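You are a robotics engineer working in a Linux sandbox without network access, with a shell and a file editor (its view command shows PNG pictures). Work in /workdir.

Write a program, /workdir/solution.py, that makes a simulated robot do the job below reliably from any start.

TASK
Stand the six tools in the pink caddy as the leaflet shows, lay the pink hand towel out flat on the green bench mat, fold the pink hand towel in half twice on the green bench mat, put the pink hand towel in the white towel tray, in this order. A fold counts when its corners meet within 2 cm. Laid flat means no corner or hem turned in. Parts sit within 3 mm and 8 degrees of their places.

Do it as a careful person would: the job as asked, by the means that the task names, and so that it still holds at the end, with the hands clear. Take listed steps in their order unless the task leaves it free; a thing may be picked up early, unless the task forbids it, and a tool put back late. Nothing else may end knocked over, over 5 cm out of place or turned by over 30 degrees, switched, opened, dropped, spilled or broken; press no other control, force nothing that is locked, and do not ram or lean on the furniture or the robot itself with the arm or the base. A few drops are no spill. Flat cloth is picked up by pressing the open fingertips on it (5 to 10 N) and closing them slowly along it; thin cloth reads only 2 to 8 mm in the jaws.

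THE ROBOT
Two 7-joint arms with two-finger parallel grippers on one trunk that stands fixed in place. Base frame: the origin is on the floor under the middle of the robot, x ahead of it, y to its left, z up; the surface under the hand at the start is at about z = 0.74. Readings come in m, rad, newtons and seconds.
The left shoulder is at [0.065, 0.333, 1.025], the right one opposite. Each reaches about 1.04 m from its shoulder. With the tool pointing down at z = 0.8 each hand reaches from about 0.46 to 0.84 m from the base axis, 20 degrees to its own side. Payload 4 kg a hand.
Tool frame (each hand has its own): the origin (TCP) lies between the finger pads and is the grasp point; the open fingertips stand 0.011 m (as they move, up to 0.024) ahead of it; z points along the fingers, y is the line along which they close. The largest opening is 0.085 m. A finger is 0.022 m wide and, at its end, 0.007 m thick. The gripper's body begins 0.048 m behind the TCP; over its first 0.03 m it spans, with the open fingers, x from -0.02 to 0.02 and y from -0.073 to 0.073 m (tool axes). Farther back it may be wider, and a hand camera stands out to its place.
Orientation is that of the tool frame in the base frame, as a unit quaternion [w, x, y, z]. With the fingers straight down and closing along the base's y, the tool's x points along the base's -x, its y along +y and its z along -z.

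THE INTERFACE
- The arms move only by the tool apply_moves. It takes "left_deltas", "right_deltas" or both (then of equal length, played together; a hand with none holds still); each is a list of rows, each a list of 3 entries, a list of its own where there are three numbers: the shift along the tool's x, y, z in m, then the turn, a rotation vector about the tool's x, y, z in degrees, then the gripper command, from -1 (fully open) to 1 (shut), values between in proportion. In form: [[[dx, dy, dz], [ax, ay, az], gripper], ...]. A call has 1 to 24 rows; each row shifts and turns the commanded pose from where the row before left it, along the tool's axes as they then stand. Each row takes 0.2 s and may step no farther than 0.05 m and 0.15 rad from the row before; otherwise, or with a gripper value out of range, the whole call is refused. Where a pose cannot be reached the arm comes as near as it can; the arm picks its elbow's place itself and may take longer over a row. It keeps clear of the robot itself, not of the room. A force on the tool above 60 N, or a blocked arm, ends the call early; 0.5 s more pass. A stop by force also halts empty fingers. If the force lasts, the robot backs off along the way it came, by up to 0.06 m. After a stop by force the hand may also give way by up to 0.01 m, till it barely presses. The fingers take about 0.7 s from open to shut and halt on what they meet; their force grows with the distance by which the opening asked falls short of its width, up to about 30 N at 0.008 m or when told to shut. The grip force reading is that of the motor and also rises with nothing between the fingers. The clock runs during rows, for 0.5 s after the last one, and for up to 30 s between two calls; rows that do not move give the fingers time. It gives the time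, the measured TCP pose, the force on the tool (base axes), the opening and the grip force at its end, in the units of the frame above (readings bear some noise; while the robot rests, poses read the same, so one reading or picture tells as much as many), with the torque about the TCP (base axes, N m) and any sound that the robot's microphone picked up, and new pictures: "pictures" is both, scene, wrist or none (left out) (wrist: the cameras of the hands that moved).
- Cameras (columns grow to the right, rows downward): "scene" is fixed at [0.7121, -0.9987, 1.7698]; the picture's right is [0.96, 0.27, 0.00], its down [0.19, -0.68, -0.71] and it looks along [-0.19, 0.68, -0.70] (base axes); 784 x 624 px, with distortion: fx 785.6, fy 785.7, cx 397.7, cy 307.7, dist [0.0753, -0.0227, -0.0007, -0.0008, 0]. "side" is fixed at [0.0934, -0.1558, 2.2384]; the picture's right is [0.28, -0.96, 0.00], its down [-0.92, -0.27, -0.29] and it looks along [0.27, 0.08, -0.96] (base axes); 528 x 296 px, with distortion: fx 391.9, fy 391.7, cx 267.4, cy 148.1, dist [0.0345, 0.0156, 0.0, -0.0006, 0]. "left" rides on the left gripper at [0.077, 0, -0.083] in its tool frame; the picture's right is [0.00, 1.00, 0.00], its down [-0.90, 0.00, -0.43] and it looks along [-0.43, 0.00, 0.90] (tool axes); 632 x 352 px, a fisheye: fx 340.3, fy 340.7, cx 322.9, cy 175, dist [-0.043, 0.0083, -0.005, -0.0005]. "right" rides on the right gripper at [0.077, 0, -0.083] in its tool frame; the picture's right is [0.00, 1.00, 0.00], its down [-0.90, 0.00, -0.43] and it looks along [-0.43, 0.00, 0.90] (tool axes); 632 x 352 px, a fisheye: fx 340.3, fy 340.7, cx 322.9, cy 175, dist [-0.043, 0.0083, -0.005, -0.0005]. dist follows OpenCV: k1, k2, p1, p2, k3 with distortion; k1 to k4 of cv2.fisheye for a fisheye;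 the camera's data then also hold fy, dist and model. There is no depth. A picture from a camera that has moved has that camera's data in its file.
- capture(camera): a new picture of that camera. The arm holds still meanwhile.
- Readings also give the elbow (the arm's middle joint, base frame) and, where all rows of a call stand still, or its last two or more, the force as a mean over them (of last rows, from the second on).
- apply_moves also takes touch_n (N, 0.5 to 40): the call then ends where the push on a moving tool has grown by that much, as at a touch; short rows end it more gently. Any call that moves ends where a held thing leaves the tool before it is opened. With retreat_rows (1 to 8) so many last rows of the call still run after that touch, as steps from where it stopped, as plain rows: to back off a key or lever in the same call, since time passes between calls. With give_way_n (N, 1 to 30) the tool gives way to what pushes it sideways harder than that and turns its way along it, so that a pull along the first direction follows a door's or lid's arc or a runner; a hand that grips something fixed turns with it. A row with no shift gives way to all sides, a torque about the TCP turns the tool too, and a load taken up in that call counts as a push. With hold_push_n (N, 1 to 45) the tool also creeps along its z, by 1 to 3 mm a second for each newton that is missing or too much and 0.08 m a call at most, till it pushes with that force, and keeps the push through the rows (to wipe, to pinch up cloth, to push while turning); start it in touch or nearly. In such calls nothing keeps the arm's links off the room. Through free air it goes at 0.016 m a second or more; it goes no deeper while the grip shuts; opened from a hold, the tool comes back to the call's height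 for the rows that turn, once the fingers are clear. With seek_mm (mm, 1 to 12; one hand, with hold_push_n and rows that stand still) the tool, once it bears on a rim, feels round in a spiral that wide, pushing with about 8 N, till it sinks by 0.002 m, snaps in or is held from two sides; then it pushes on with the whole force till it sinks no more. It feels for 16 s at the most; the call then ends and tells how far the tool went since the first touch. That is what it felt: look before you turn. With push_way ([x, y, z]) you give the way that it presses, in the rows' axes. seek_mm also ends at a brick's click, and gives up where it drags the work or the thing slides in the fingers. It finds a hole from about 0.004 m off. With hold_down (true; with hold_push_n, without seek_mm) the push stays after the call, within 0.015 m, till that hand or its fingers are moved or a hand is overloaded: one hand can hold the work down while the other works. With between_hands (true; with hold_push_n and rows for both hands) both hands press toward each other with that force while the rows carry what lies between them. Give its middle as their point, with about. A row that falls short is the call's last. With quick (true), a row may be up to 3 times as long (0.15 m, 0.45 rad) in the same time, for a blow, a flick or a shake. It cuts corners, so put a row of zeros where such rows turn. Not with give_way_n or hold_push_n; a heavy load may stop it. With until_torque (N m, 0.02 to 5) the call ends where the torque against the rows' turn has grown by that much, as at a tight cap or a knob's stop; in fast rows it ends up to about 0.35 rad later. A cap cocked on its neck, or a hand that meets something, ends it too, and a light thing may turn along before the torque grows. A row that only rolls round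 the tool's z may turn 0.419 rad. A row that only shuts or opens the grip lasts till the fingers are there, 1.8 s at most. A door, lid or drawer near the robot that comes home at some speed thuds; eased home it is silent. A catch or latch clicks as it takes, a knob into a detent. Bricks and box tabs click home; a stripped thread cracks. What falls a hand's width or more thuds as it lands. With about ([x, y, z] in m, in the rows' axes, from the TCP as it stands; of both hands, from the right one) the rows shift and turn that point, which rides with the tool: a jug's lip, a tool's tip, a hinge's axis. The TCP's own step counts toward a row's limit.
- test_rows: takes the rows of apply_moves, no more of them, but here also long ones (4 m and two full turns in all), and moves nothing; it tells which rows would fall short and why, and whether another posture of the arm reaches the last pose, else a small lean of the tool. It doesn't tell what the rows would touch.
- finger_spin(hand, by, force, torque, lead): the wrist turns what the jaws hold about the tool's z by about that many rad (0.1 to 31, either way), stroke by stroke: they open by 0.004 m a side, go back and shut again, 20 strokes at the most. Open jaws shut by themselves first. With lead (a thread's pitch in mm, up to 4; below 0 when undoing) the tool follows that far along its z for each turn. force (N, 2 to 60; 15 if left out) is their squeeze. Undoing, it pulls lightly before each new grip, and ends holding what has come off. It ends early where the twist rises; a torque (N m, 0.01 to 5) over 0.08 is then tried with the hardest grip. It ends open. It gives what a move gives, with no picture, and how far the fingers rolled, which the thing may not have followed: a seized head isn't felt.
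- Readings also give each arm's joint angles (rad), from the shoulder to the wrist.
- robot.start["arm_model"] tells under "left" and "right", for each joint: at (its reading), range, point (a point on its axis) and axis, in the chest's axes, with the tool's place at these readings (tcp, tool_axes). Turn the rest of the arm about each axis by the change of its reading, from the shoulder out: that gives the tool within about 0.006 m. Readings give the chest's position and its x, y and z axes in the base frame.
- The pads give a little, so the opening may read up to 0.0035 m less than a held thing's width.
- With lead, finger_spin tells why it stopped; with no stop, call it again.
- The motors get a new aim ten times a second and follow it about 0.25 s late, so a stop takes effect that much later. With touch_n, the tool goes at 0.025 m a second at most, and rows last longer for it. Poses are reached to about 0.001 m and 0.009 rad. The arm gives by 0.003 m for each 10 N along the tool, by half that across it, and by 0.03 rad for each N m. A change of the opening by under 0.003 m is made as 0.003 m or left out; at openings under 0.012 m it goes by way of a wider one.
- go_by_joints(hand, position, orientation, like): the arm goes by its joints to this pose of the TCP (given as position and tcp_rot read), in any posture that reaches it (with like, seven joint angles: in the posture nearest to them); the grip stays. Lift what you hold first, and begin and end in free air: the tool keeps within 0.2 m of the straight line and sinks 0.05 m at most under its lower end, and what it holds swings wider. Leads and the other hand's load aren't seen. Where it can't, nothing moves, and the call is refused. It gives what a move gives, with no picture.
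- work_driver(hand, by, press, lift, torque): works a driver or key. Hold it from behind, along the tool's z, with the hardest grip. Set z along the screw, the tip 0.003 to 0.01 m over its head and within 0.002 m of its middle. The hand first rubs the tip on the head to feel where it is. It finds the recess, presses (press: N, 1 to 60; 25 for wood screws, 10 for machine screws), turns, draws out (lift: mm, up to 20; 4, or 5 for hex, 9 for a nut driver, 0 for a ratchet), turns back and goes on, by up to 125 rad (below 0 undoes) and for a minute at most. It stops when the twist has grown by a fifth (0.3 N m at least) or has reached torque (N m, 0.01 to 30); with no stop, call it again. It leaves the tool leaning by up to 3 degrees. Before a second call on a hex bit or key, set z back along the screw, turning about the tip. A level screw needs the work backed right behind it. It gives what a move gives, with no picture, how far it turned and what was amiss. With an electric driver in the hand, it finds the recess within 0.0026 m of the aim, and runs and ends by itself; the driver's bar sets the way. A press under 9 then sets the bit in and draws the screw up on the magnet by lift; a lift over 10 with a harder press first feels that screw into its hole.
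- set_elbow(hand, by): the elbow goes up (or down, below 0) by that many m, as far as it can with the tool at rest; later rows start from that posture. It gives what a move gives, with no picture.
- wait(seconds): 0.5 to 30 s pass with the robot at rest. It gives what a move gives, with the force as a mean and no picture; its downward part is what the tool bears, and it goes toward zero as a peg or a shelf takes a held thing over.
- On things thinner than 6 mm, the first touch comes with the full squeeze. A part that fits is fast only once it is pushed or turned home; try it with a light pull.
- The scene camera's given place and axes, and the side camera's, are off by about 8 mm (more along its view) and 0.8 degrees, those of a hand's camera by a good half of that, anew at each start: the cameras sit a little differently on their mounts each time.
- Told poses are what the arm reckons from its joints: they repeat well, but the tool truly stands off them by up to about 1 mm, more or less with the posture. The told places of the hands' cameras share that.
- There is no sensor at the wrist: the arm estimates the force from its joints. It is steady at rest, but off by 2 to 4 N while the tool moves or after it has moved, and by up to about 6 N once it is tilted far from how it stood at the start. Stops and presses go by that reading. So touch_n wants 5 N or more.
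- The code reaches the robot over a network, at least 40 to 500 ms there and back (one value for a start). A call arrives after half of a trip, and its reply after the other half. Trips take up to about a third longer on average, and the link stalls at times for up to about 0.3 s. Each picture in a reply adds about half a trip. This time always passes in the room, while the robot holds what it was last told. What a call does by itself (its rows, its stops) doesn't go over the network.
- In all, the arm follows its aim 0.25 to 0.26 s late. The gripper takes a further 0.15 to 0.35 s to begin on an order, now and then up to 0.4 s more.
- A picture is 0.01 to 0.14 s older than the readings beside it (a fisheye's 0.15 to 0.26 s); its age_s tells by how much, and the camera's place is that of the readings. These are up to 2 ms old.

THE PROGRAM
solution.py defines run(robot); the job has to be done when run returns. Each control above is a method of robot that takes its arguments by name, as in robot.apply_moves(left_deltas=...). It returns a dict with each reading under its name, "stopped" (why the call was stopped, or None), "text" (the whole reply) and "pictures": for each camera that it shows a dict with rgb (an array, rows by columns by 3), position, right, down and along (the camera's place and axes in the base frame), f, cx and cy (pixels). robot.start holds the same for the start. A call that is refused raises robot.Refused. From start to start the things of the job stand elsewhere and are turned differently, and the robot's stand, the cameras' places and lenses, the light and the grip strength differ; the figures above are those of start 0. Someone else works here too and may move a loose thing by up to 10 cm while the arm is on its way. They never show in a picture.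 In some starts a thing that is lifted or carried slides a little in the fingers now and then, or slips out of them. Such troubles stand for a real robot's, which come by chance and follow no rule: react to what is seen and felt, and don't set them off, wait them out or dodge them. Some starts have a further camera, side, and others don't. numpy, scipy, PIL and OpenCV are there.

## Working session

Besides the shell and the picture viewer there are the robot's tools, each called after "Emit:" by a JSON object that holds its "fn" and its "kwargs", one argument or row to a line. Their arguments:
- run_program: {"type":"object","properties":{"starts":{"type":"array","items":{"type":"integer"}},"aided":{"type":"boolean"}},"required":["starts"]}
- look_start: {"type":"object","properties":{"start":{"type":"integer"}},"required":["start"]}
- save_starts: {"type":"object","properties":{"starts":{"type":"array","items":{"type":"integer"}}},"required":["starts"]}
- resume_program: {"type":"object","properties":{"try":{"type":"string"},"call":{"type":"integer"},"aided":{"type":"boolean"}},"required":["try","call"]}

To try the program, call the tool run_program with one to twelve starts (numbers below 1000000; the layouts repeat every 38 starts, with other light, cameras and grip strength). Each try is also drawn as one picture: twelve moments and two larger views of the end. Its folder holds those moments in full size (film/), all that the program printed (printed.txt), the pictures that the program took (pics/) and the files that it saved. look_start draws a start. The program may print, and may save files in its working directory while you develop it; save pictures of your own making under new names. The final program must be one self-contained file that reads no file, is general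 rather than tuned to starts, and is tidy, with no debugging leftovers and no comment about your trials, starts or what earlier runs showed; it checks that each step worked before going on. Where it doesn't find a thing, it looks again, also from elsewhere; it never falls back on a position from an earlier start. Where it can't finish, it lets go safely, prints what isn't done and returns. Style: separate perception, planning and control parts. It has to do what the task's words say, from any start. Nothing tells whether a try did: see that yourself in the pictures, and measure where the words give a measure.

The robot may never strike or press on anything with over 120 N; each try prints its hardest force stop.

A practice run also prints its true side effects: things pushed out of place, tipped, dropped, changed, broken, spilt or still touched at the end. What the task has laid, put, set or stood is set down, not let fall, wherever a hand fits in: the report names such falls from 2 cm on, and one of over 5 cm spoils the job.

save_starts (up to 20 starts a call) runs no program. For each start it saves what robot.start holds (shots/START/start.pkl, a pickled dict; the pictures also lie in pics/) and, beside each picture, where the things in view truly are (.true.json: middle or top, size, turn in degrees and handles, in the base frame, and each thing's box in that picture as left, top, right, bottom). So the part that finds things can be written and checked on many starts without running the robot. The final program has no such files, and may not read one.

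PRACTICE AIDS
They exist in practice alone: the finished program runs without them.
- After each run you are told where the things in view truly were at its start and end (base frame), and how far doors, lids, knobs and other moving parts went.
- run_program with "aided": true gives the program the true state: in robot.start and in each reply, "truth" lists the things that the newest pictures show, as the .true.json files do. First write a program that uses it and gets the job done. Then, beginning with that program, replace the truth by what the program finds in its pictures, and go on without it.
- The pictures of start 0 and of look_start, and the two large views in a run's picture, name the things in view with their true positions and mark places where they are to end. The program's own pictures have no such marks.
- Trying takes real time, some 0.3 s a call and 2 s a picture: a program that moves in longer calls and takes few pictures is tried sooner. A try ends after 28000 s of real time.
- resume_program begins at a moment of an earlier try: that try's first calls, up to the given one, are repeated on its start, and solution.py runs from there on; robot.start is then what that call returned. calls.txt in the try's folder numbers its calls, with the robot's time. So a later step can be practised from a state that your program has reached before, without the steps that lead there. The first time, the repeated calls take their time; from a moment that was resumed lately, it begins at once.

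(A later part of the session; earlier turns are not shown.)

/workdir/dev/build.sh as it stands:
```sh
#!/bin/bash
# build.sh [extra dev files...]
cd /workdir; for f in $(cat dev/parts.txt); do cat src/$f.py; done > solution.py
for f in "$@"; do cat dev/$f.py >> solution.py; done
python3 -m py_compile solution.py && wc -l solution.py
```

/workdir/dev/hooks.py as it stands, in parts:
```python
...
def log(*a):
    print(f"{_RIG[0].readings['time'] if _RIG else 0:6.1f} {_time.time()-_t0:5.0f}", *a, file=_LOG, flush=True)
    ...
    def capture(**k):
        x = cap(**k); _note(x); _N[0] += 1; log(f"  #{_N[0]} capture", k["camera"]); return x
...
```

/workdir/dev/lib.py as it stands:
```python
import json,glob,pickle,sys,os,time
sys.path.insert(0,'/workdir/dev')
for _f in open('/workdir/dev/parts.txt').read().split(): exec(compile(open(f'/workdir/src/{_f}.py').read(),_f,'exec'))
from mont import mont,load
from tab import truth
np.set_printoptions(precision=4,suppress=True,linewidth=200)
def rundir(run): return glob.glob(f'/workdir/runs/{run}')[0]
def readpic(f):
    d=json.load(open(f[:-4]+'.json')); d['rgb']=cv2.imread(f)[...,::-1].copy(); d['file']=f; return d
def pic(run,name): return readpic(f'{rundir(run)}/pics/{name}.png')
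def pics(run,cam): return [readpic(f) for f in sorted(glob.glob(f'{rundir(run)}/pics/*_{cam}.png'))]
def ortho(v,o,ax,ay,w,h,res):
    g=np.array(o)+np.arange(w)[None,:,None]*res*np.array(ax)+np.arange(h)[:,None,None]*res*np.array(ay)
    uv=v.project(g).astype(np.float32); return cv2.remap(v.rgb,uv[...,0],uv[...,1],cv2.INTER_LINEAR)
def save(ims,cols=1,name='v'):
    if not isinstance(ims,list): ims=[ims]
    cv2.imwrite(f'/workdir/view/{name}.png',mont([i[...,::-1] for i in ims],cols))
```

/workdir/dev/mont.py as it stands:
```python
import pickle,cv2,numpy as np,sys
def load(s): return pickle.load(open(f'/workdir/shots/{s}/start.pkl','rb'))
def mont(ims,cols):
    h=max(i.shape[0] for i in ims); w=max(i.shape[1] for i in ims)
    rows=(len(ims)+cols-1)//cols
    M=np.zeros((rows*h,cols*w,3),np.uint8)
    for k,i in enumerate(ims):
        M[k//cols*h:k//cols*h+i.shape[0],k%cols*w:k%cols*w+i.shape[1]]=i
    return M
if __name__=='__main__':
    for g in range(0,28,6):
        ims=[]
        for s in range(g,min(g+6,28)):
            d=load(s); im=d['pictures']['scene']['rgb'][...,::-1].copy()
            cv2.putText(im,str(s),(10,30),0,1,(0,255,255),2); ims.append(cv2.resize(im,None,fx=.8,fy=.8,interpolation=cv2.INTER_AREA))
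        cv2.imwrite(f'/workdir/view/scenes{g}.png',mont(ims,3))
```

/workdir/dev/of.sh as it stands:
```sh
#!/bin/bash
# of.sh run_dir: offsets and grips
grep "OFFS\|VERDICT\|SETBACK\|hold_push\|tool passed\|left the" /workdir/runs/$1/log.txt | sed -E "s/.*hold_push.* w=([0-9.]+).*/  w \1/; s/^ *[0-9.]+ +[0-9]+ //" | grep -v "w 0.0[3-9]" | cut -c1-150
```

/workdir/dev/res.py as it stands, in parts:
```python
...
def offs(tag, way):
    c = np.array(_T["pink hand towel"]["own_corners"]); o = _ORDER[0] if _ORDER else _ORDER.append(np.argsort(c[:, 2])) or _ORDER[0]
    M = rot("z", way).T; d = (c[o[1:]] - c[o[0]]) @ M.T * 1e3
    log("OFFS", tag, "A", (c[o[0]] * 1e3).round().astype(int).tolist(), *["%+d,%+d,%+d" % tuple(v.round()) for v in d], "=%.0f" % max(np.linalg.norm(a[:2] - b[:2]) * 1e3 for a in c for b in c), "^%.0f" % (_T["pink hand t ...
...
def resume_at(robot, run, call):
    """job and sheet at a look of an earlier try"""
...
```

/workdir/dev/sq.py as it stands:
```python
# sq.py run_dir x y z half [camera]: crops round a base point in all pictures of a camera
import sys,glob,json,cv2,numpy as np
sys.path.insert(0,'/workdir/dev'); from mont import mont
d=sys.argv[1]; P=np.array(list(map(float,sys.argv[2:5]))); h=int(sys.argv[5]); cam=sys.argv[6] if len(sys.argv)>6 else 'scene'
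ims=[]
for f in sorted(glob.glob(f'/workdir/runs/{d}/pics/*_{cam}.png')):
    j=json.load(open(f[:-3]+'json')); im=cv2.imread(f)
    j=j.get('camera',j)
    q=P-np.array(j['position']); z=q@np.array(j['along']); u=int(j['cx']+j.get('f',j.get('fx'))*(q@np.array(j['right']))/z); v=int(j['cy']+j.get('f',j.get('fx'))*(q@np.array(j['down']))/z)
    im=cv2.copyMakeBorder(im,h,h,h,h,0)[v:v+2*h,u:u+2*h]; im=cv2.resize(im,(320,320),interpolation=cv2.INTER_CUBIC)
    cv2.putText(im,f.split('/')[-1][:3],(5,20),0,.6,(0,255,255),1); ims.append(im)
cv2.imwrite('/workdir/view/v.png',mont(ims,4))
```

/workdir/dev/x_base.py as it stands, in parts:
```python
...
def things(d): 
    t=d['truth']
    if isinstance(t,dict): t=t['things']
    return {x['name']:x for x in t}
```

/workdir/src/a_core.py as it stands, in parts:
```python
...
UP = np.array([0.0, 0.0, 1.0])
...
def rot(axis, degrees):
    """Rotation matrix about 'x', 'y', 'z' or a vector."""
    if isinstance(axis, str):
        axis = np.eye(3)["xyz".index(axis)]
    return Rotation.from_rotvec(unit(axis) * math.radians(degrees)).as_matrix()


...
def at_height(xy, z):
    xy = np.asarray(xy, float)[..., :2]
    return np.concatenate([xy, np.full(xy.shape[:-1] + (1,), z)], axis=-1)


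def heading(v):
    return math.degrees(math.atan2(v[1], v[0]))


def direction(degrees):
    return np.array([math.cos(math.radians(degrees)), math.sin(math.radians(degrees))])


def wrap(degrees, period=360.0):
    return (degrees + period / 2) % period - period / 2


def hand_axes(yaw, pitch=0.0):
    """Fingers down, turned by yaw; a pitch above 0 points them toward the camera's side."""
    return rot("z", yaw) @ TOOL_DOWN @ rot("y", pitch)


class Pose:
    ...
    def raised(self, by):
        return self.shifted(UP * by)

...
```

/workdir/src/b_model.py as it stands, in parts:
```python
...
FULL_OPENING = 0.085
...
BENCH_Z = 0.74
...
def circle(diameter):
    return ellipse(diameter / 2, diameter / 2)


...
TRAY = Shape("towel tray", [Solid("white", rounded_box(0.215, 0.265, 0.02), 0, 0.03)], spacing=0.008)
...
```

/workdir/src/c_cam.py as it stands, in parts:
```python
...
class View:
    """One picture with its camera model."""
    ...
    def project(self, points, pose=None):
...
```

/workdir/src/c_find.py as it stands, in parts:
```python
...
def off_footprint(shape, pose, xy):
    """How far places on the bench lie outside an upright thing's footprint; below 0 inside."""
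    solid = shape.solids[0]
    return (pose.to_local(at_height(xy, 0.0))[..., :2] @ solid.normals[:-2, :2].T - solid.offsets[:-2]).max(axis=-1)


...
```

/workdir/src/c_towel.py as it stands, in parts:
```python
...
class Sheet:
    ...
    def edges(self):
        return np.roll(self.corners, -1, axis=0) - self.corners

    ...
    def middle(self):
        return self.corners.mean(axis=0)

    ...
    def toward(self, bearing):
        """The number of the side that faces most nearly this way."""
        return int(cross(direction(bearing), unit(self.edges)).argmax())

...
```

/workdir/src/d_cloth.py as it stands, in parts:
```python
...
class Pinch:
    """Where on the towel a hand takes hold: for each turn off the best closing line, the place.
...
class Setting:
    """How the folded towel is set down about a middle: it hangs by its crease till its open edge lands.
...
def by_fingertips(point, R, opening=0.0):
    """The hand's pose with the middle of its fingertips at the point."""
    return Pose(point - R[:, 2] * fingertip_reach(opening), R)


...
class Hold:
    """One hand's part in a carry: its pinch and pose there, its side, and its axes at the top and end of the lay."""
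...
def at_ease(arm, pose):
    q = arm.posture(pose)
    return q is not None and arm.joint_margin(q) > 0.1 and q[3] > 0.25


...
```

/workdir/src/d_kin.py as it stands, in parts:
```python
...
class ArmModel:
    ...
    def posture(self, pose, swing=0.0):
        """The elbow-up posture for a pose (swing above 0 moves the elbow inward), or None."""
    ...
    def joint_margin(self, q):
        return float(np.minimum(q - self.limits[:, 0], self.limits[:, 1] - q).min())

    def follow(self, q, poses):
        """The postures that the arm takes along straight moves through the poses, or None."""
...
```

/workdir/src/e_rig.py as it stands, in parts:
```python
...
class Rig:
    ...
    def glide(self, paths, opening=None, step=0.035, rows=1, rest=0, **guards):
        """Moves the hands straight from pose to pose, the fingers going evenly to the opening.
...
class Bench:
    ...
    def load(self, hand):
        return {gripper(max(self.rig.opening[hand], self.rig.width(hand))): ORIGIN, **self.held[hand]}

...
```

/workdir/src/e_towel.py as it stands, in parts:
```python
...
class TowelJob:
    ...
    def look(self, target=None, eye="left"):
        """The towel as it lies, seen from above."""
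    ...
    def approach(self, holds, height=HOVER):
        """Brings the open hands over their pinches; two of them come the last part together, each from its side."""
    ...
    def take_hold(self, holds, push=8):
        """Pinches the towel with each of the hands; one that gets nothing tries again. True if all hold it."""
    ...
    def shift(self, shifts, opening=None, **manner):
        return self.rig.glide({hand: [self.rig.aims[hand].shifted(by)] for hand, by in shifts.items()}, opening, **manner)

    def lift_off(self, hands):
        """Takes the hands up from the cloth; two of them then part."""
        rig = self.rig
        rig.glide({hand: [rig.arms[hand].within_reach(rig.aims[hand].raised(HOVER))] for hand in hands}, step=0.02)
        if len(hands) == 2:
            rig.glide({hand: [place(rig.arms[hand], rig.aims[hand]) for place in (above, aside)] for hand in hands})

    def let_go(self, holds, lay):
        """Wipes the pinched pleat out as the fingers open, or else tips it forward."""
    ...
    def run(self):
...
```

```bash
cd /workdir; cat > dev/pk.py <<'EOF'
# pk.py kind half run...: zoomed close-ups with the true corners marked
import sys,glob,pickle,cv2,numpy as np
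sys.path.insert(0,'/workdir/dev')
from lib import *
ims=[]; h=int(sys.argv[2])
for d in sys.argv[3:]:
 for kind in sys.argv[1].split(','):
  for f in sorted(glob.glob(f'/workdir/runs/{d}/d*_{kind}.pkl')):
    D=pickle.load(open(f,'rb')); v=View(*D['view'][:3]); c=np.array(D['truth']['pink hand towel']['own_corners'])
    px=v.project(c); m=px.mean(axis=0); S=320/(2*h)
    if h>70: m=(m+v.project(np.array(D['truth']['pink hand towel']['centre'])))/2
    M=np.array([[S,0,160-S*m[0]],[0,S,160-S*m[1]]]); im=cv2.warpAffine(v.rgb[...,::-1],M,(320,320),flags=cv2.INTER_CUBIC)
    for p,k in zip(px@M[:,:2].T+M[:,2],np.argsort(np.argsort(c[:,2]))): cv2.circle(im,tuple(np.round(p).astype(int)),2,[(255,0,0),(0,255,0),(0,255,255),(255,255,255)][k],-1)
    cv2.putText(im,f.split('start')[1][:7],(5,20),0,.5,(0,255,255),1); ims.append(im)
cv2.imwrite('/workdir/view/v.png',mont(ims,4))
EOF
python3 dev/pk.py close,peek 130 060_start62
```

```text
(no output)
```

View /workdir/view/v.png

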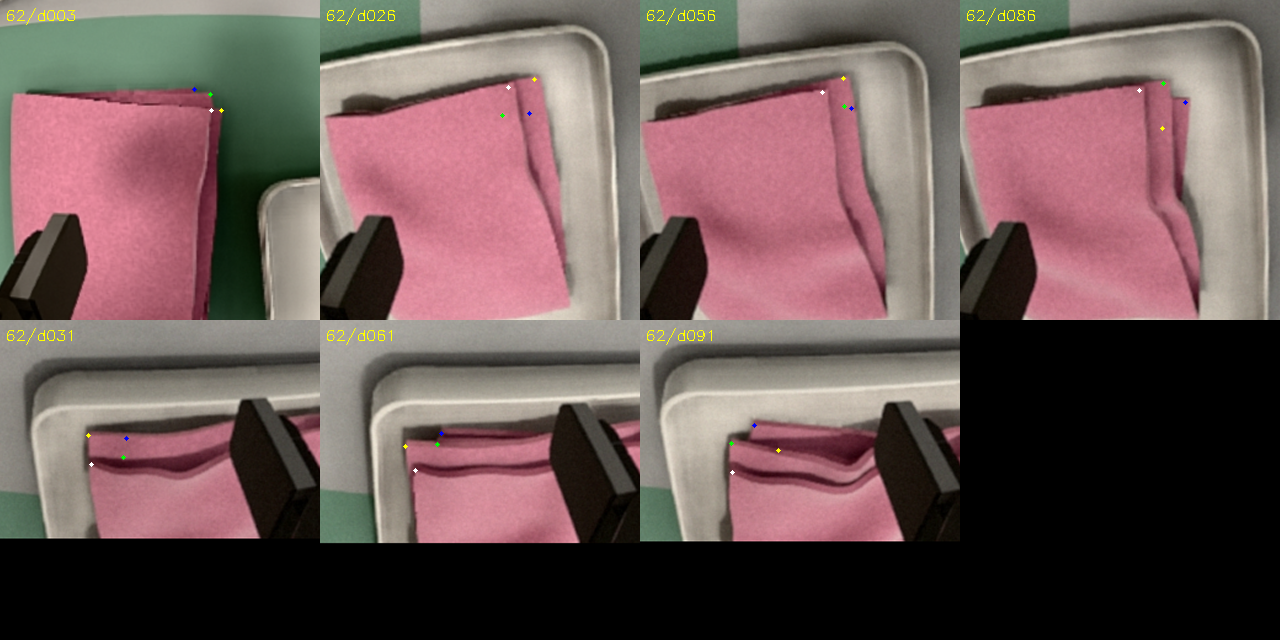

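```bash
cd /workdir; cat > dev/x16.py <<'EOF'
def tent(job, sheet, along=0.0, lat=0.0, opening=0.07, lift=0.085, turn=0, press=6, hand="right", move=(0, 0)):
    rig = job.rig; hem, opn = job.ways
    kk = sheet.toward(opn); outward = heading(sheet.edges[kk]) - 90
    sgn = np.sign(direction(outward + 90) @ direction(hem))
    p = sheet.middle + along * direction(outward) + sgn * lat * direction(outward + 90)
    log("VERDICT", along, lat, opening, lift, turn, press)
    pinch = Pinch(outward + turn, {0: p}, 0, 4, opening, 0)
    for yaw in (90, -90):
        pose = by_fingertips(at_height(p, BENCH_Z + 0.012), hand_axes(outward + turn + yaw), opening)
        if at_ease(rig.arms[hand], pose): break
    holds = {hand: Hold(pinch, pose, pose.R, pose.R, 0)}
    job.approach(holds); job.take_hold(holds); offs("pinched", opn)
    job.shift({hand: lift * UP}, step=0.012); job.shift({hand: at_height(np.array(move, float), 0.0)}, step=0.02); offs("hang", opn); rig.robot.capture(camera="scene")
    job.shift({hand: -(lift + 0.012) * UP}, step=0.004, touch_n=press); offs("laid", opn); rig.robot.capture(camera="scene")
    job.shift({hand: -0.005 * UP}, opening, rows=8, rest=1); offs("opened", opn)
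    job.lift_off(holds); offs("after", opn); rig.robot.capture(camera="scene")
    return job.look()
def run(robot):
    job, sheet = resume_at(robot, 53, 109)
    offs("0", job.ways[1])
    for k in TRIALS: sheet = tent(job, sheet, **k)
TRIALS = [dict(move=(-0.04, 0.03)), dict(along=0.015, lat=0.01), dict(along=0.0, opening=0.055), dict(turn=90, lat=0.0)]
EOF
dev/build.sh hooks res x16
```

```text
2619 solution.py
```

Emit:
{"fn": "resume_program", "kwargs": {
  "try": "053_start62",
  "call": 109,
  "aided": true
}}

```text
start 62: the program ran to its end; ended at 578 s after 84 calls; force stops 0; side effects: none; picture: runs/061_start62/film.png
truly, at the start (base frame, m): manicure caddy middle [0.573, 0.343, 0.76], turned 90.0 degrees; almond oil bottle middle [0.352, 0.248, 0.78], turned 87.0 degrees; shine block middle [0.413, 0.123, 0.789], turned -94.0 degrees; glass nail file middle [0.416, 0.163, 0.806], turned -94.0 degrees; dusting brush middle [0.466, 0.127, 0.789], turned -142.0 degrees; corrector pen middle [0.423, 0.245, 0.8], turned -94.0 degrees; balm stick middle [0.424, 0.285, 0.781], turned -94.0 degrees; pink hand towel middle [0.46, -0.14, 0.759], its own corners [[0.454, -0.104, 0.743], [0.386, -0.21, 0.743], [0.575, -0.218, 0.759], [0.589, -0.026, 0.744]], 40% lying open; green bench mat top [0.538, -0.12, 0.74], turned -90.0 degrees; towel tray top [0.507, -0.337, 0.744], turned -84.0 degrees; left manicure caddy parts board middle [0.42, 0.225, 0.752], turned -94.0 degrees; white towel tray middle [0.507, -0.337, 0.755], turned -84.0 degrees; manicure caddy leaflet middle [0.875, -0.037, 0.873], turned -74.0 degrees
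truly, at the end (base frame, m): manicure caddy middle [0.573, 0.343, 0.76], turned 90.0 degrees; almond oil bottle middle [0.352, 0.248, 0.78], turned 87.0 degrees; shine block middle [0.413, 0.123, 0.789], turned -94.0 degrees; glass nail file middle [0.416, 0.163, 0.806], turned -94.0 degrees; dusting brush middle [0.466, 0.127, 0.789], turned -142.0 degrees; corrector pen middle [0.423, 0.245, 0.8], turned -94.0 degrees; balm stick middle [0.424, 0.285, 0.781], turned -94.0 degrees; pink hand towel middle [0.56, -0.114, 0.76], its own corners [[0.61, -0.199, 0.743], [0.58, -0.196, 0.743], [0.599, -0.128, 0.743], [0.617, -0.187, 0.75]], 23% lying open; green bench mat top [0.538, -0.12, 0.74], turned -90.0 degrees; towel tray top [0.507, -0.34, 0.744], turned -84.0 degrees; white towel tray middle [0.507, -0.34, 0.755], turned -84.0 degrees
```

```bash
cd /workdir; dev/of.sh 061_start62; cat runs/061_start62/printed.txt; python3 dev/sq.py 061_start62 0.565 -0.09 0.79 90
```

```text
OFFS 0 A [692, -177, 743] +11,-4,+3 +19,-16,+11 +12,-17,+17 =25 ^34
VERDICT 0.0 0.0 0.07 0.085 0 6
  w 0.018
OFFS pinched A [690, -170, 744] +10,-7,+2 +17,-18,+9 +9,-25,+15 =27 ^54
OFFS hang A [653, -114, 789] +3,-7,+1 +14,-10,+12 +19,-19,+33 =27 ^131
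OFFS laid A [653, -112, 744] +10,-9,+2 +36,-19,+6 +35,-32,+35 =47 ^62
OFFS opened A [652, -101, 743] +18,-9,+0 +66,-17,+3 +56,-20,+20 =68 ^42
OFFS after A [652, -101, 743] +18,-9,+0 +68,-18,+4 +57,-20,+20 =71 ^42
VERDICT 0.015 0.01 0.07 0.085 0 6
  w 0.026
OFFS pinched A [650, -108, 743] +5,-17,+0 +50,-23,+8 +44,-27,+22 =55 ^52
OFFS hang A [646, -112, 819] +3,-15,+2 +46,-18,+12 +40,-23,+25 =49 ^130
OFFS laid A [646, -118, 751] +1,-17,+1 +40,-18,+15 +34,-23,+27 =44 ^63
OFFS opened A [645, -121, 745] +4,-16,-3 +55,-15,+7 +48,-20,+18 =57 ^48
OFFS after A [645, -120, 748] +5,-15,-6 +67,-16,-5 +60,-19,+5 =69 ^42
VERDICT 0.0 0.0 0.055 0.085 0 6
  w 0.024
OFFS pinched A [640, -129, 750] +1,-14,-7 +59,-20,-5 +52,-24,+6 =63 ^47
OFFS hang A [635, -131, 810] +30,-20,-19 +54,-19,+3 +48,-19,+23 =58 ^129
OFFS laid A [637, -132, 746] +14,-14,-3 +56,-22,-1 +49,-24,+17 =61 ^50
OFFS opened A [633, -134, 743] +15,-11,+0 +62,-11,+12 +49,-12,+22 =63 ^41
OFFS after A [634, -135, 744] +15,-12,-1 +63,-13,+7 +51,-11,+20 =65 ^39
VERDICT 0.0 0.0 0.07 0.085 90 6
  w 0.0252
OFFS pinched A [611, -133, 743] +13,-13,-1 +60,-12,+13 +44,-6,+28 =61 ^59
OFFS hang A [566, -130, 762] +39,-6,+20 +62,+15,+42 +51,+22,+49 =64 ^140
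OFFS laid A [581, -121, 742] +64,-25,+1 +71,+7,+1 +59,+13,+10 =71 ^69
OFFS opened A [599, -128, 742] +68,-18,+1 +71,+12,+1 +59,+19,+9 =72 ^55
OFFS after A [599, -128, 743] +68,-18,+0 +71,+12,+0 +59,+19,+7 =72 ^55
```

View /workdir/view/v.png

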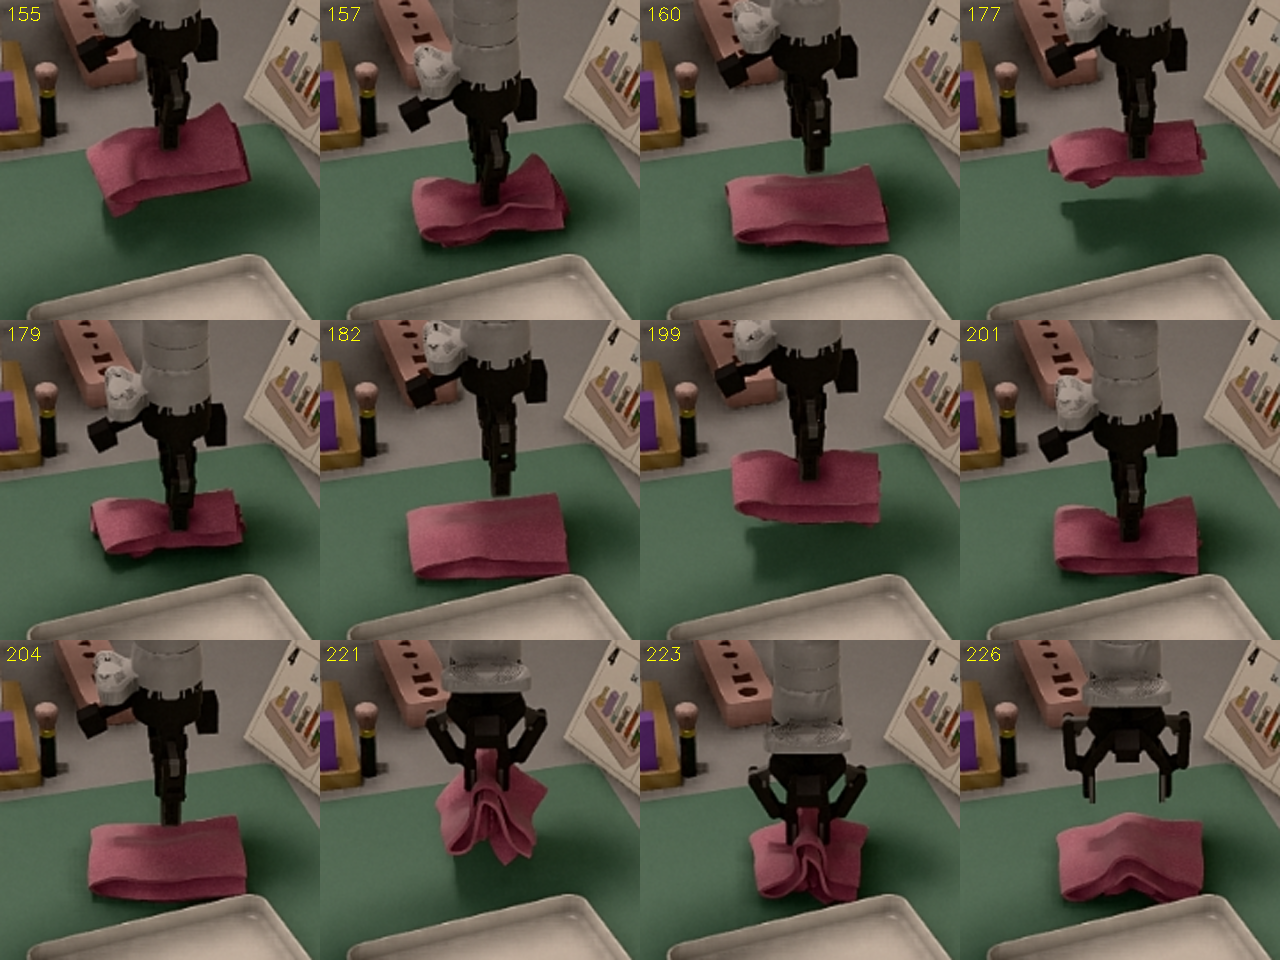

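```bash
cd /workdir; python3 dev/st.py '050_*' -v | sed -E 's/.*\|F2/F2/' | cut -c1-260; for r in 051 052; do for d in runs/${r}_*; do echo $d; grep "OFFS\|VERD" $d/log.txt | cut -c14-110; done; done; grep -n "class Drap" -A32 runs/050_start7/solution.py | head -80
```

```text
F2 w90 g7 la +4,+12 -3,+12 -69,+12 =73 ^69 0.27 +5,+10 +21,+11 +4,+7 =24 ^34 |L4 w-110 g18 ha -13,-2 -28,-2 -49,-3 =49 ^128 la -2,-2 -29,-12 -17,-9 =31 ^66 0.24 +0,-2 -26,-11 -12,-9 =28 ^44
F2 w91 g7 la +5,+5 +0,+21 -33,+25 =43 ^55 0.28 +5,+5 +15,+11 -11,+18 =27 ^33 |L4 w-95 g15 ha -7,-5 -20,-7 +0,-8 =21 ^113 la +1,-4 -6,-6 +21,-4 =27 ^50 0.26 +1,-4 -6,-5 +22,-4 =28 ^39
F2 w90 g8 la +6,+16 -10,+9 -78,+13 =84 ^68 0.27 +6,+16 +8,+7 -6,+6 =17 ^35 |L4 w-114 g17 ha -8,-10 -11,-4 -18,-3 =19 ^115 la -1,-7 -1,-2 +13,+0 =16 ^53 0.26 -2,-8 +3,-3 +19,-1 =22 ^38
F2 w90 g8 la +5,+2 -8,+15 -30,+21 =40 ^53 0.27 +4,+1 +8,+4 -14,+13 =24 ^33 |L4 w-90 g16 ha -7,+7 -13,+3 -28,-6 =29 ^116 la +6,+4 -3,+1 +18,-11 =24 ^55 0.26 +6,+4 -1,+1 +23,-11 =27 ^39
F2 w90 g7 la +7,+2 -32,+19 -81,+22 =90 ^82 0.28 +8,+2 +10,+5 -5,+3 =15 ^33 |L4 w-98 g18 ha -8,+0 -12,-2 -3,-1 =12 ^119 la +0,+0 +2,+1 +18,+0 =18 ^72 0.26 +0,+0 +2,+1 +19,+0 =19 ^39
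F2 w89 g7 la +4,-7 -16,-14 -81,-35 =90 ^65 0.27 +5,-7 +10,-11 -7,-4 =18 ^40 |L4 w-67 g15 ha +25,+5 +16,+6 +18,+1 =25 ^115 la +28,+6 +24,+6 +35,-2 =35 ^52 0.26 +28,+5 +25,+4 +41,-5 =41 ^46
F2 w91 g7 la +5,+3 -22,+18 -84,+27 =92 ^83 0.27 +5,+3 +14,+0 -2,+2 =16 ^34 |L4 w-92 g16 ha -9,+4 -14,+9 -27,+9 =29 ^129 la +4,+3 +1,+9 +17,+7 =18 ^67 0.25 +4,+4 +1,+9 +17,+8 =19 ^45
F2 w90 g7 la +3,-8 -6,-8 -28,-3 =31 ^70 0.28 +3,-7 +0,-6 -28,-1 =32 ^59 |L4 w-79 g18 ha -5,+8 -6,+5 +15,-1 =22 ^129 la -3,+8 -4,+6 +18,+3 =22 ^63 0.27 -2,+6 -3,+6 +22,+3 =25 ^50
F2 w90 g7 la +4,-5 -11,-12 -75,-11 =79 ^69 0.28 +4,-4 +8,-11 -3,-4 =14 ^32 |L4 w-113 g16 ha -7,+4 -14,+11 -13,+6 =18 ^114 la +3,+3 -2,+11 +9,+6 =13 ^50 0.27 +3,+2 -2,+11 +11,+7 =14 ^36
F2 w86 g4 la +0,-356 -227,-243 -69,-28 =356 ^43 0.59 -9,-356 -221,-224 +4,-6 =356 ^39 |L4 w-82 g8 ha +8,+210 +158,+137 +0,+12 =210 ^117 la -8,+109 +136,+73 +21,-13 =154 ^65 0.4 -10,+111 +127,+76 +22,-11 =148 ^62
F2 w89 g7 la +6,-7 -20,-10 -84,-16 =90 ^69 0.27 +6,-8 +8,-15 -6,-7 =17 ^41 |L4 w-78 g12 ha -7,+7 -12,+14 -2,+6 =19 ^119 la -2,+6 -4,+12 +9,+6 =13 ^56 0.26 -1,+7 -3,+12 +9,+6 =12 ^42
F2 w91 g8 la +6,+13 -3,+14 -22,+11 =28 ^48 0.27 +6,+12 +2,+10 -21,+8 =27 ^34 |L4 w-67 g17 ha -8,-9 -14,-5 -14,-19 =24 ^115 la +5,-2 +9,+3 +30,-6 =31 ^52 0.26 +5,-2 +8,+2 +29,-5 =30 ^40
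runs/051_start7
OFFS start A [733, 198, 743] -8,-3,+5 -9,-6,+12 +5,-2,+17 =15 ^33
OFFS pinched A [735, 180, 743] -8,-3,+5 -10,-6,+12 +4,-3,+17 =15 ^42
OFFS p0 A [738, 173, 743] -7,-2,+5 -9,-5,+12 +5,-2,+17 =15 ^59
OFFS p1 A [764, 57, 743] -7,-1,+5 -11,-3,+12 +3,-1,+17 =14 ^85
OFFS p2 A [782, -83, 744] -8,+0,+1 -10,+0,+7 -1,+0,+22 =10 ^122
OFFS p3 A [781, -107, 744] -9,-1,+2 -10,+0,+8 +0,-1,+22 =10 ^118
OFFS p4 A [781, -125, 743] -5,-2,+4 -6,-2,+10 +5,-1,+23 =11 ^114
OFFS p5 A [777, -128, 746] +0,-1,+7 -2,-1,+15 +10,+0,+31 =12 ^108
OFFS p6 A [774, -138, 774] +2,-1,+6 +6,+1,+13 +23,+1,+17 =23 ^95
OFFS p7 A [774, -171, 760] +1,-1,+6 +3,+0,+12 +15,+0,+11 =15 ^79
OFFS p8 A [772, -184, 747] +0,+0,+6 +2,+1,+12 +17,+1,+17 =17 ^75
OFFS p9 A [772, -199, 747] +0,-1,+6 +1,+1,+12 +17,+0,+17 =17 ^74
OFFS p10 A [772, -198, 747] +1,-1,+6 +2,+1,+12 +18,+0,+17 =18 ^71
OFFS end A [773, -198, 747] +0,+0,+6 +1,+1,+12 +18,+0,+17 =18 ^40
runs/052_start7
OFFS start A [733, 198, 743] -8,-2,+5 -10,-5,+12 +5,-3,+17 =15 ^33
OFFS H2 tray w0.035 A [756, -213, 748] +7,+6,+5 +7,+4,+11 +24,+7,+16 =25 ^40
OFFS H1 mat w0.036 A [716, 124, 743] +10,+1,+6 -5,-4,+12 +17,+4,+15 =23 ^38
OFFS H3 tray w0.035 A [753, -203, 748] +22,+7,+4 +12,-4,+12 +32,+2,+15 =32 ^46
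OFFS H1 mat w0.035 A [731, 106, 745] -11,-11,+5 -16,-16,+11 +5,-9,+16 =23 ^37
OFFS H1 tray w0.035 A [750, -224, 747] -3,+4,+5 -13,-7,+12 +6,-1,+17 =20 ^44
```

```bash
cd /workdir; python3 dev/st.py '053_*' | sed -E 's/\|w.*\|F1/ F1/' | cut -c1-200; grep -n "class Drap\|class Stow\|class Sett\|def plan_stowing" runs/050_start7/solution.py; sed -n '/^def plan_stowing/,/^# ====/p' runs/050_start7/solution.py;  sed -n '/^class Lay/,/^class Fold/p' runs/050_start7/solution.py | sed -n '28,80p'; cat dev/x10.py | head -60
```

```text
4 0.4  F1 w-3 g2/6 0.53 L+7,-12 R-5,-9 |F2 w-94 g7 0.27 +9,-4 +12,-7 +4,-9 =14 ^37 <est13>
12 0.34  F1 w180 g7/3 0.52 L-4,-11 R-11,-5 |F2 w91 g13 0.28 +5,-11 +5,-15 -4,-9 =16 ^44 <est10>
38 0.44  F1 w0 g6/9 g4/5 0.5 L-14,+4 R+19,+18 |F2 w92 0.5 |F2 w92 0.5 <notfolded 1>
44 0.38  F1 w-1 SLIP g2/2 0.5 L-9,+6 R+18,+13 |F2 w92 g6 0.26 +5,+7 +19,+4 +7,+19 =20 ^35 <est13>
51 0.4 |w177 g4/12 0.6 |w177 g4/14 0.79 |w177 g4/8 0.85 |w177 g4/10 0.87 |w177 g4/10 0.86 |w177 g4/8 0.88 |w177 g4/11 0.86 |w177 g5/11 0.86 [the towel does not lie flat]
54 0.44  F1 w-1 g4/4 0.51 L-2,+3 R+9,+15 |F2 w89 g10 0.27 +3,+1 +10,+6 -5,+18 =19 ^39 <est14>
57 0.47  F1 w178 g2/3 0.52 L+0,-12 R-9,-8 |F2 w88 g7 0.27 +8,-8 +11,-11 +9,-12 =16 ^34 <est0>
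58 0.4 |w0 g5/8 0.72 |w180 g4/8 0.77 |w0 g5/8 SLIP 0.77 |w0 g4/9 0.77 |w0 g5/9 0.77 |w0 g5/7 0.78 |w0 g5/7 SLIP 0.77 |w0 g4/7 0.78 [the towel does not lie flat]
61 0.37  F1 w-2 g4/3 0.52 L+1,+3 R+5,+4 |F2 w90 g12 0.27 +3,-1 +10,+2 -7,+4 =17 ^33 <est16>
62 0.4  F1 w0 g4/3 0.53 L+8,-13 R-6,-11 |F2 w-91 g8 0.27 +11,-4 +19,-16 +12,-17 =25 ^34 <est16>
64 0.45  F1 w0 g2/3 0.53 L-5,+7 R+4,+10 |F2 w92 g7 0.28 +6,+4 +9,+9 -2,+9 =13 ^32 <est14>
65 0.42  F1 w0 g3/3 0.52 L-10,+9 R+4,+12 |F2 w91 g7 0.28 +10,+10 +17,+5 +7,+6 =18 ^33 <est14>
1367:class Stowing(Lay):
1712:def plan_stowing(arounds, sheet, crease_heading, tray):
def plan_stowing(arounds, sheet, crease_heading, tray):
    """Taken near its last crease, the folded towel is drawn into the middle of the tray."""
    k = sheet.toward(crease_heading)
    outward, depth = heading(sheet.edges[k]) - 90, sheet.sides[[k - 1, (k + 1) % 4]].mean()
    point = sheet.corners[k] + sheet.edges[k] / 2 - STOW["inset"] * direction(outward)
    pinch, length = Pinch(outward, {0: point}, 0, 4, STOW["opening"], STOW["lean"]), depth - STOW["inset"] - STOW["opening"] / 2
    nearest = outward + wrap(tray.yaw - outward, 180)
    ways = sorted((nearest, nearest + 180), key=lambda way: direction(way) @ (point - tray.p[:2]))
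    return first_carry(arounds, (([pinch], Stowing(tray.p[:2] + (length - depth / 2) * direction(way), way, length, 0.0, 0.0, STOW["wipe"]))
                                 for way in ways))


# ======================================================================================
        return opening / 2 * R[:, 1] * np.sign(R[:, 1] @ ahead), self.wipe * ahead, opening + 0.005


class Stowing(Lay):
    """How the folded towel is drawn into the tray, so low that the rim sweeps its trailing corners back."""

    def curve(self, side, span):
        back = [0.17, 0.14, 0.11, 0.08, 0.058, 0.035, 0.015, 0.0, 0.0]
        height = np.array([0.09, 0.085, 0.08, 0.072, 0.056, 0.04, 0.034, 0.03, 0.026])
        return np.c_[self.end - np.outer(back, direction(self.way)), BENCH_Z + height]

    def leaving(self, R, opening):
        if self.wipe is not None:
            return super().leaving(R, opening)
        ahead = at_height(direction(self.way), 0.0)
        return 0.015 * ahead + 0.004 * UP, 0.012 * ahead + 0.02 * UP, 0.035

    def lifting(self, pose, top):
        return [pose.raised(0.03), pose.toward(top, 0.5).raised(0.04 * np.linalg.norm(pose.turn_to(top))), top]


@dataclass
class Fold:

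CURVES = dict(
    H1=[(-0.03, 0.165), (0.025, 0.165), (0.03, 0.125), (0.055, 0.10), (0.09, 0.07), (0.125, 0.045), (0.15, 0.028)],
    H2=[(-0.05, 0.125), (0.02, 0.125), (0.05, 0.115), (0.08, 0.095), (0.105, 0.07), (0.13, 0.045), (0.15, 0.028)],
    H3=[(-0.05, 0.10), (0.03, 0.10), (0.065, 0.095), (0.095, 0.08), (0.12, 0.055), (0.14, 0.036), (0.15, 0.028)])
_C = ["H1"]
def _curve(self, side, span):
    d, h = np.array(CURVES[_C[0]]).T
    return np.c_[self.end + np.outer(d - 0.123, direction(self.way)), BENCH_Z + h]
Stowing.curve = _curve
def stow(job, sheet, name, way=-90, target=None):
    _C[0] = name; rig = job.rig
    holds, lay = plan_stowing(job.arounds(TRAY), sheet, way, target or job.things[TRAY]); (hand, hold), = holds.items()
    job.approach(holds); job.take_hold(holds)
    up = [hold.pose.raised(0.15), hold.laying(lay, 0)[0]] if target else hold.lifting(lay, 0)
    rig.glide({hand: up}, step=0.025, rest=2)
    rig.glide({hand: hold.laying(lay, 0)[1:]}, step=0.02); job.let_go(holds, lay)
    sheet = Sheet(job.look((target or job.things[TRAY]).p[:2] + [0, 0.06], z=BENCH_Z + 4 * CLOTH))
    offs(name + (" mat" if target else " tray") + f" w{rig.width(hand):.3f}", lay.way); return sheet
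def run(robot):
    src, names = {52: ("050_start7/d118", "H2 H3 H1"), 53: ("050_start9/d116", "H3 H1 H2"), 54: ("050_start11/d114", "H1 H2 H3")}[_RUN]
    job, sheet = resumed(robot, f"/workdir/runs/{src}_towel.pkl")
    STOW.update(opening=0.06, inset=0.022, lean=-11, wipe=None); job.rig.look("scene"); offs("start", -90)
    for k, name in enumerate(names.split()):
        if k: sheet = stow(job, sheet, "H1", target=upright(job.things[MAT].p[:2], BENCH_Z, -90))
        sheet = stow(job, sheet, name)
```

```bash
cd /workdir; cat > dev/x17.py <<'EOF'
def slide_round(job, sheet, middle, turn, hand="right", z=0.0):
    rig = job.rig; kk = sheet.toward(job.ways[0]); outward = heading(sheet.edges[kk]) - 90
    for yaw, t in itertools.product((90, -90), (turn, turn - 360 * np.sign(turn))):
        pose = by_fingertips(at_height(sheet.middle, BENCH_Z + 0.014 + z), hand_axes(outward + yaw), FULL_OPENING)
        path = [by_fingertips(at_height(sheet.middle + s * (middle - sheet.middle), BENCH_Z + 0.014 + z), hand_axes(outward + yaw + s * t), FULL_OPENING) for s in np.linspace(0, 1, 7)]
        q = rig.arms[hand].posture(pose); qs = None if q is None else rig.arms[hand].follow(q, path)
        if qs is not None and min(rig.arms[hand].joint_margin(x) for x in qs) > 0.1 and abs(t) < 200: break
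    else: log("VERDICT no twist"); return sheet
    holds = {hand: Hold(Pinch(outward, {0: sheet.middle}, 0, 4, FULL_OPENING), pose, pose.R, pose.R, 0)}
    job.approach(holds)
    rig.glide({hand: [pose.raised(0.02)]}, step=0.02); rig.glide({hand: [pose.raised(-0.004)]}, step=0.004, touch_n=8)
    dz = rig.aims[hand].p[2] - pose.p[2]
    rig.glide({hand: [p.raised(dz) for p in path[1:]]}, step=0.012, hold_push_n=6)
    job.lift_off(holds); job.ways = [w + t for w in job.ways]
    offs("twisted", job.ways[1]); rig.robot.capture(camera="scene")
    return job.look(middle, "right" if middle[1] < -0.15 else "left")
def cross_rim(job, sheet, middle, lean, hand="right", zs=(0.06, 0.07, 0.07, 0.065, 0.052, 0.038, 0.028)):
    rig = job.rig; hem, opn = job.ways
    k = sheet.toward(opn + 180); way = heading(sheet.edges[k]) - 90
    point = sheet.corners[k] + sheet.edges[k] / 2 - 0.022 * direction(way)
    axis = at_height(direction(way - 90), 0.0); log("VERDICT lean", lean, "way", round(way))
    inside = off_footprint(TRAY, job.things[TRAY], point[None])[0] < 0
    for flip in (90, -90):
        R = hand_axes(way + flip); pose = by_fingertips(at_height(point, BENCH_Z + 0.006 + 0.004 * inside), rot(axis, -11) @ R, 0.06)
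        end = middle + 0.038 * direction(way); D = (end - point) @ direction(way)
        back = np.array([D, min(D - 0.01, 0.15), 0.1, 0.07, 0.045, 0.02, 0.0]); leans = lean * np.array([0.5, 1, 1, 1, 1, 0.7, 0.2])
        pts = [point] + [end - b * direction(way) for b in back[1:]]
        path = [by_fingertips(at_height(p, BENCH_Z + z), rot(axis, l) @ R) for p, z, l in zip(pts, zs, leans)]
        q = rig.arms[hand].posture(pose); qs = None if q is None else rig.arms[hand].follow(q, path)
        if qs is not None and min(rig.arms[hand].joint_margin(x) for x in qs) > 0.08: break
    else: log("VERDICT no way"); return sheet
    log("z axis", path[2].R[:, 2], "pinch z", pose.R[:, 2])
    holds = {hand: Hold(Pinch(way, {0: point}, 0, 4, 0.06), pose, R, R, 0)}
    job.approach(holds); job.take_hold(holds); offs("pinched", opn)
    for i, p in enumerate(path):
        rig.glide({hand: [p]}, step=0.02); offs(f"p{i}", opn)
        if i in (2, 4): rig.robot.capture(camera="scene")
    job.let_go(holds, Setting(middle, way)); offs("after", opn); rig.robot.capture(camera="scene")
    return job.look(middle, "right")
def run(robot):
    job, sheet = resume_at(robot, 53, 109); tray = job.things[TRAY]
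    offs("0", job.ways[1])
    k = sheet.toward(job.ways[1] + 180); now = heading(sheet.edges[k]) - 90
    sheet = slide_round(job, sheet, tray.p[:2] - 0.235 * direction(tray.yaw), wrap(tray.yaw - now))
    sheet = cross_rim(job, sheet, tray.p[:2], 40)
EOF
dev/build.sh hooks res x17; python3 - <<'EOF'
import sys; sys.path.insert(0,'/workdir/dev')
from lib import *
way=-90; axis=at_height(direction(way-90),0.0); print((rot(axis,40)@hand_axes(0))[:,2], (rot(axis,-11)@hand_axes(0))[:,2])
EOF
```

```text
2642 solution.py
[ 0.     -0.6428 -0.766 ] [-0.      0.1908 -0.9816]
```

Emit:
{"fn": "resume_program", "kwargs": {
  "try": "053_start62",
  "call": 109,
  "aided": true
}}

```text
start 62: the program ran to its end; ended at 435 s after 41 calls; force stops 0; side effects: none; picture: runs/062_start62/film.png
truly, at the start (base frame, m): manicure caddy middle [0.573, 0.343, 0.76], turned 90.0 degrees; almond oil bottle middle [0.352, 0.248, 0.78], turned 87.0 degrees; shine block middle [0.413, 0.123, 0.789], turned -94.0 degrees; glass nail file middle [0.416, 0.163, 0.806], turned -94.0 degrees; dusting brush middle [0.466, 0.127, 0.789], turned -142.0 degrees; corrector pen middle [0.423, 0.245, 0.8], turned -94.0 degrees; balm stick middle [0.424, 0.285, 0.781], turned -94.0 degrees; pink hand towel middle [0.46, -0.14, 0.759], its own corners [[0.454, -0.104, 0.743], [0.386, -0.21, 0.743], [0.575, -0.218, 0.759], [0.589, -0.026, 0.744]], 40% lying open; green bench mat top [0.538, -0.12, 0.74], turned -90.0 degrees; towel tray top [0.507, -0.337, 0.744], turned -84.0 degrees; left manicure caddy parts board middle [0.42, 0.225, 0.752], turned -94.0 degrees; white towel tray middle [0.507, -0.337, 0.755], turned -84.0 degrees; manicure caddy leaflet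 middle [0.875, -0.037, 0.873], turned -74.0 degrees
truly, at the end (base frame, m): manicure caddy middle [0.573, 0.343, 0.76], turned 90.0 degrees; almond oil bottle middle [0.352, 0.248, 0.78], turned 87.0 degrees; shine block middle [0.413, 0.123, 0.789], turned -94.0 degrees; glass nail file middle [0.416, 0.163, 0.806], turned -94.0 degrees; dusting brush middle [0.466, 0.127, 0.789], turned -142.0 degrees; corrector pen middle [0.423, 0.245, 0.8], turned -94.0 degrees; balm stick middle [0.424, 0.285, 0.781], turned -94.0 degrees; pink hand towel middle [0.507, -0.343, 0.757], its own corners [[0.42, -0.279, 0.758], [0.414, -0.287, 0.75], [0.409, -0.297, 0.747], [0.427, -0.284, 0.764]], 26% lying open; green bench mat top [0.538, -0.12, 0.74], turned -90.0 degrees; towel tray top [0.507, -0.34, 0.744], turned -84.0 degrees; left manicure caddy parts board middle [0.42, 0.225, 0.752], turned -94.0 degrees; white towel tray middle [0.507, -0.34, 0.755], turned -84.0 degrees
```

```bash
cd /workdir; dev/of.sh 062_start62; cat runs/062_start62/printed.txt; python3 dev/sq.py 062_start62 0.51 -0.22 0.79 130
```

```text
OFFS 0 A [692, -177, 743] +11,-4,+3 +19,-16,+11 +12,-17,+17 =25 ^34
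OFFS twisted A [394, -47, 743] +10,-6,+3 +17,-15,+11 +9,-16,+17 =22 ^31
VERDICT lean 40 way -88
  w 0.0196
OFFS pinched A [397, -54, 743] +9,-7,+3 +16,-16,+11 +6,-20,+17 =22 ^42
OFFS p0 A [389, -92, 743] +11,-5,+3 +18,-13,+10 +11,-18,+17 =22 ^88
OFFS p1 A [405, -188, 743] +12,-4,+2 +20,-11,+10 +16,-16,+16 =23 ^96
OFFS p2 A [406, -218, 750] +5,-7,+2 +12,-12,+7 +13,-17,+24 =22 ^98
OFFS p3 A [404, -268, 747] +11,-5,+3 +19,-10,+14 +20,-15,+20 =25 ^88
OFFS p4 A [407, -279, 747] +10,-5,+3 +19,-10,+11 +18,-15,+17 =23 ^78
OFFS p5 A [409, -291, 747] +11,-5,+3 +19,-12,+11 +16,-17,+17 =23 ^69
OFFS p6 A [410, -297, 747] +9,-6,+3 +17,-13,+12 +13,-21,+17 =25 ^60
OFFS after A [409, -297, 747] +9,-6,+3 +17,-13,+11 +11,-19,+17 =22 ^38
```

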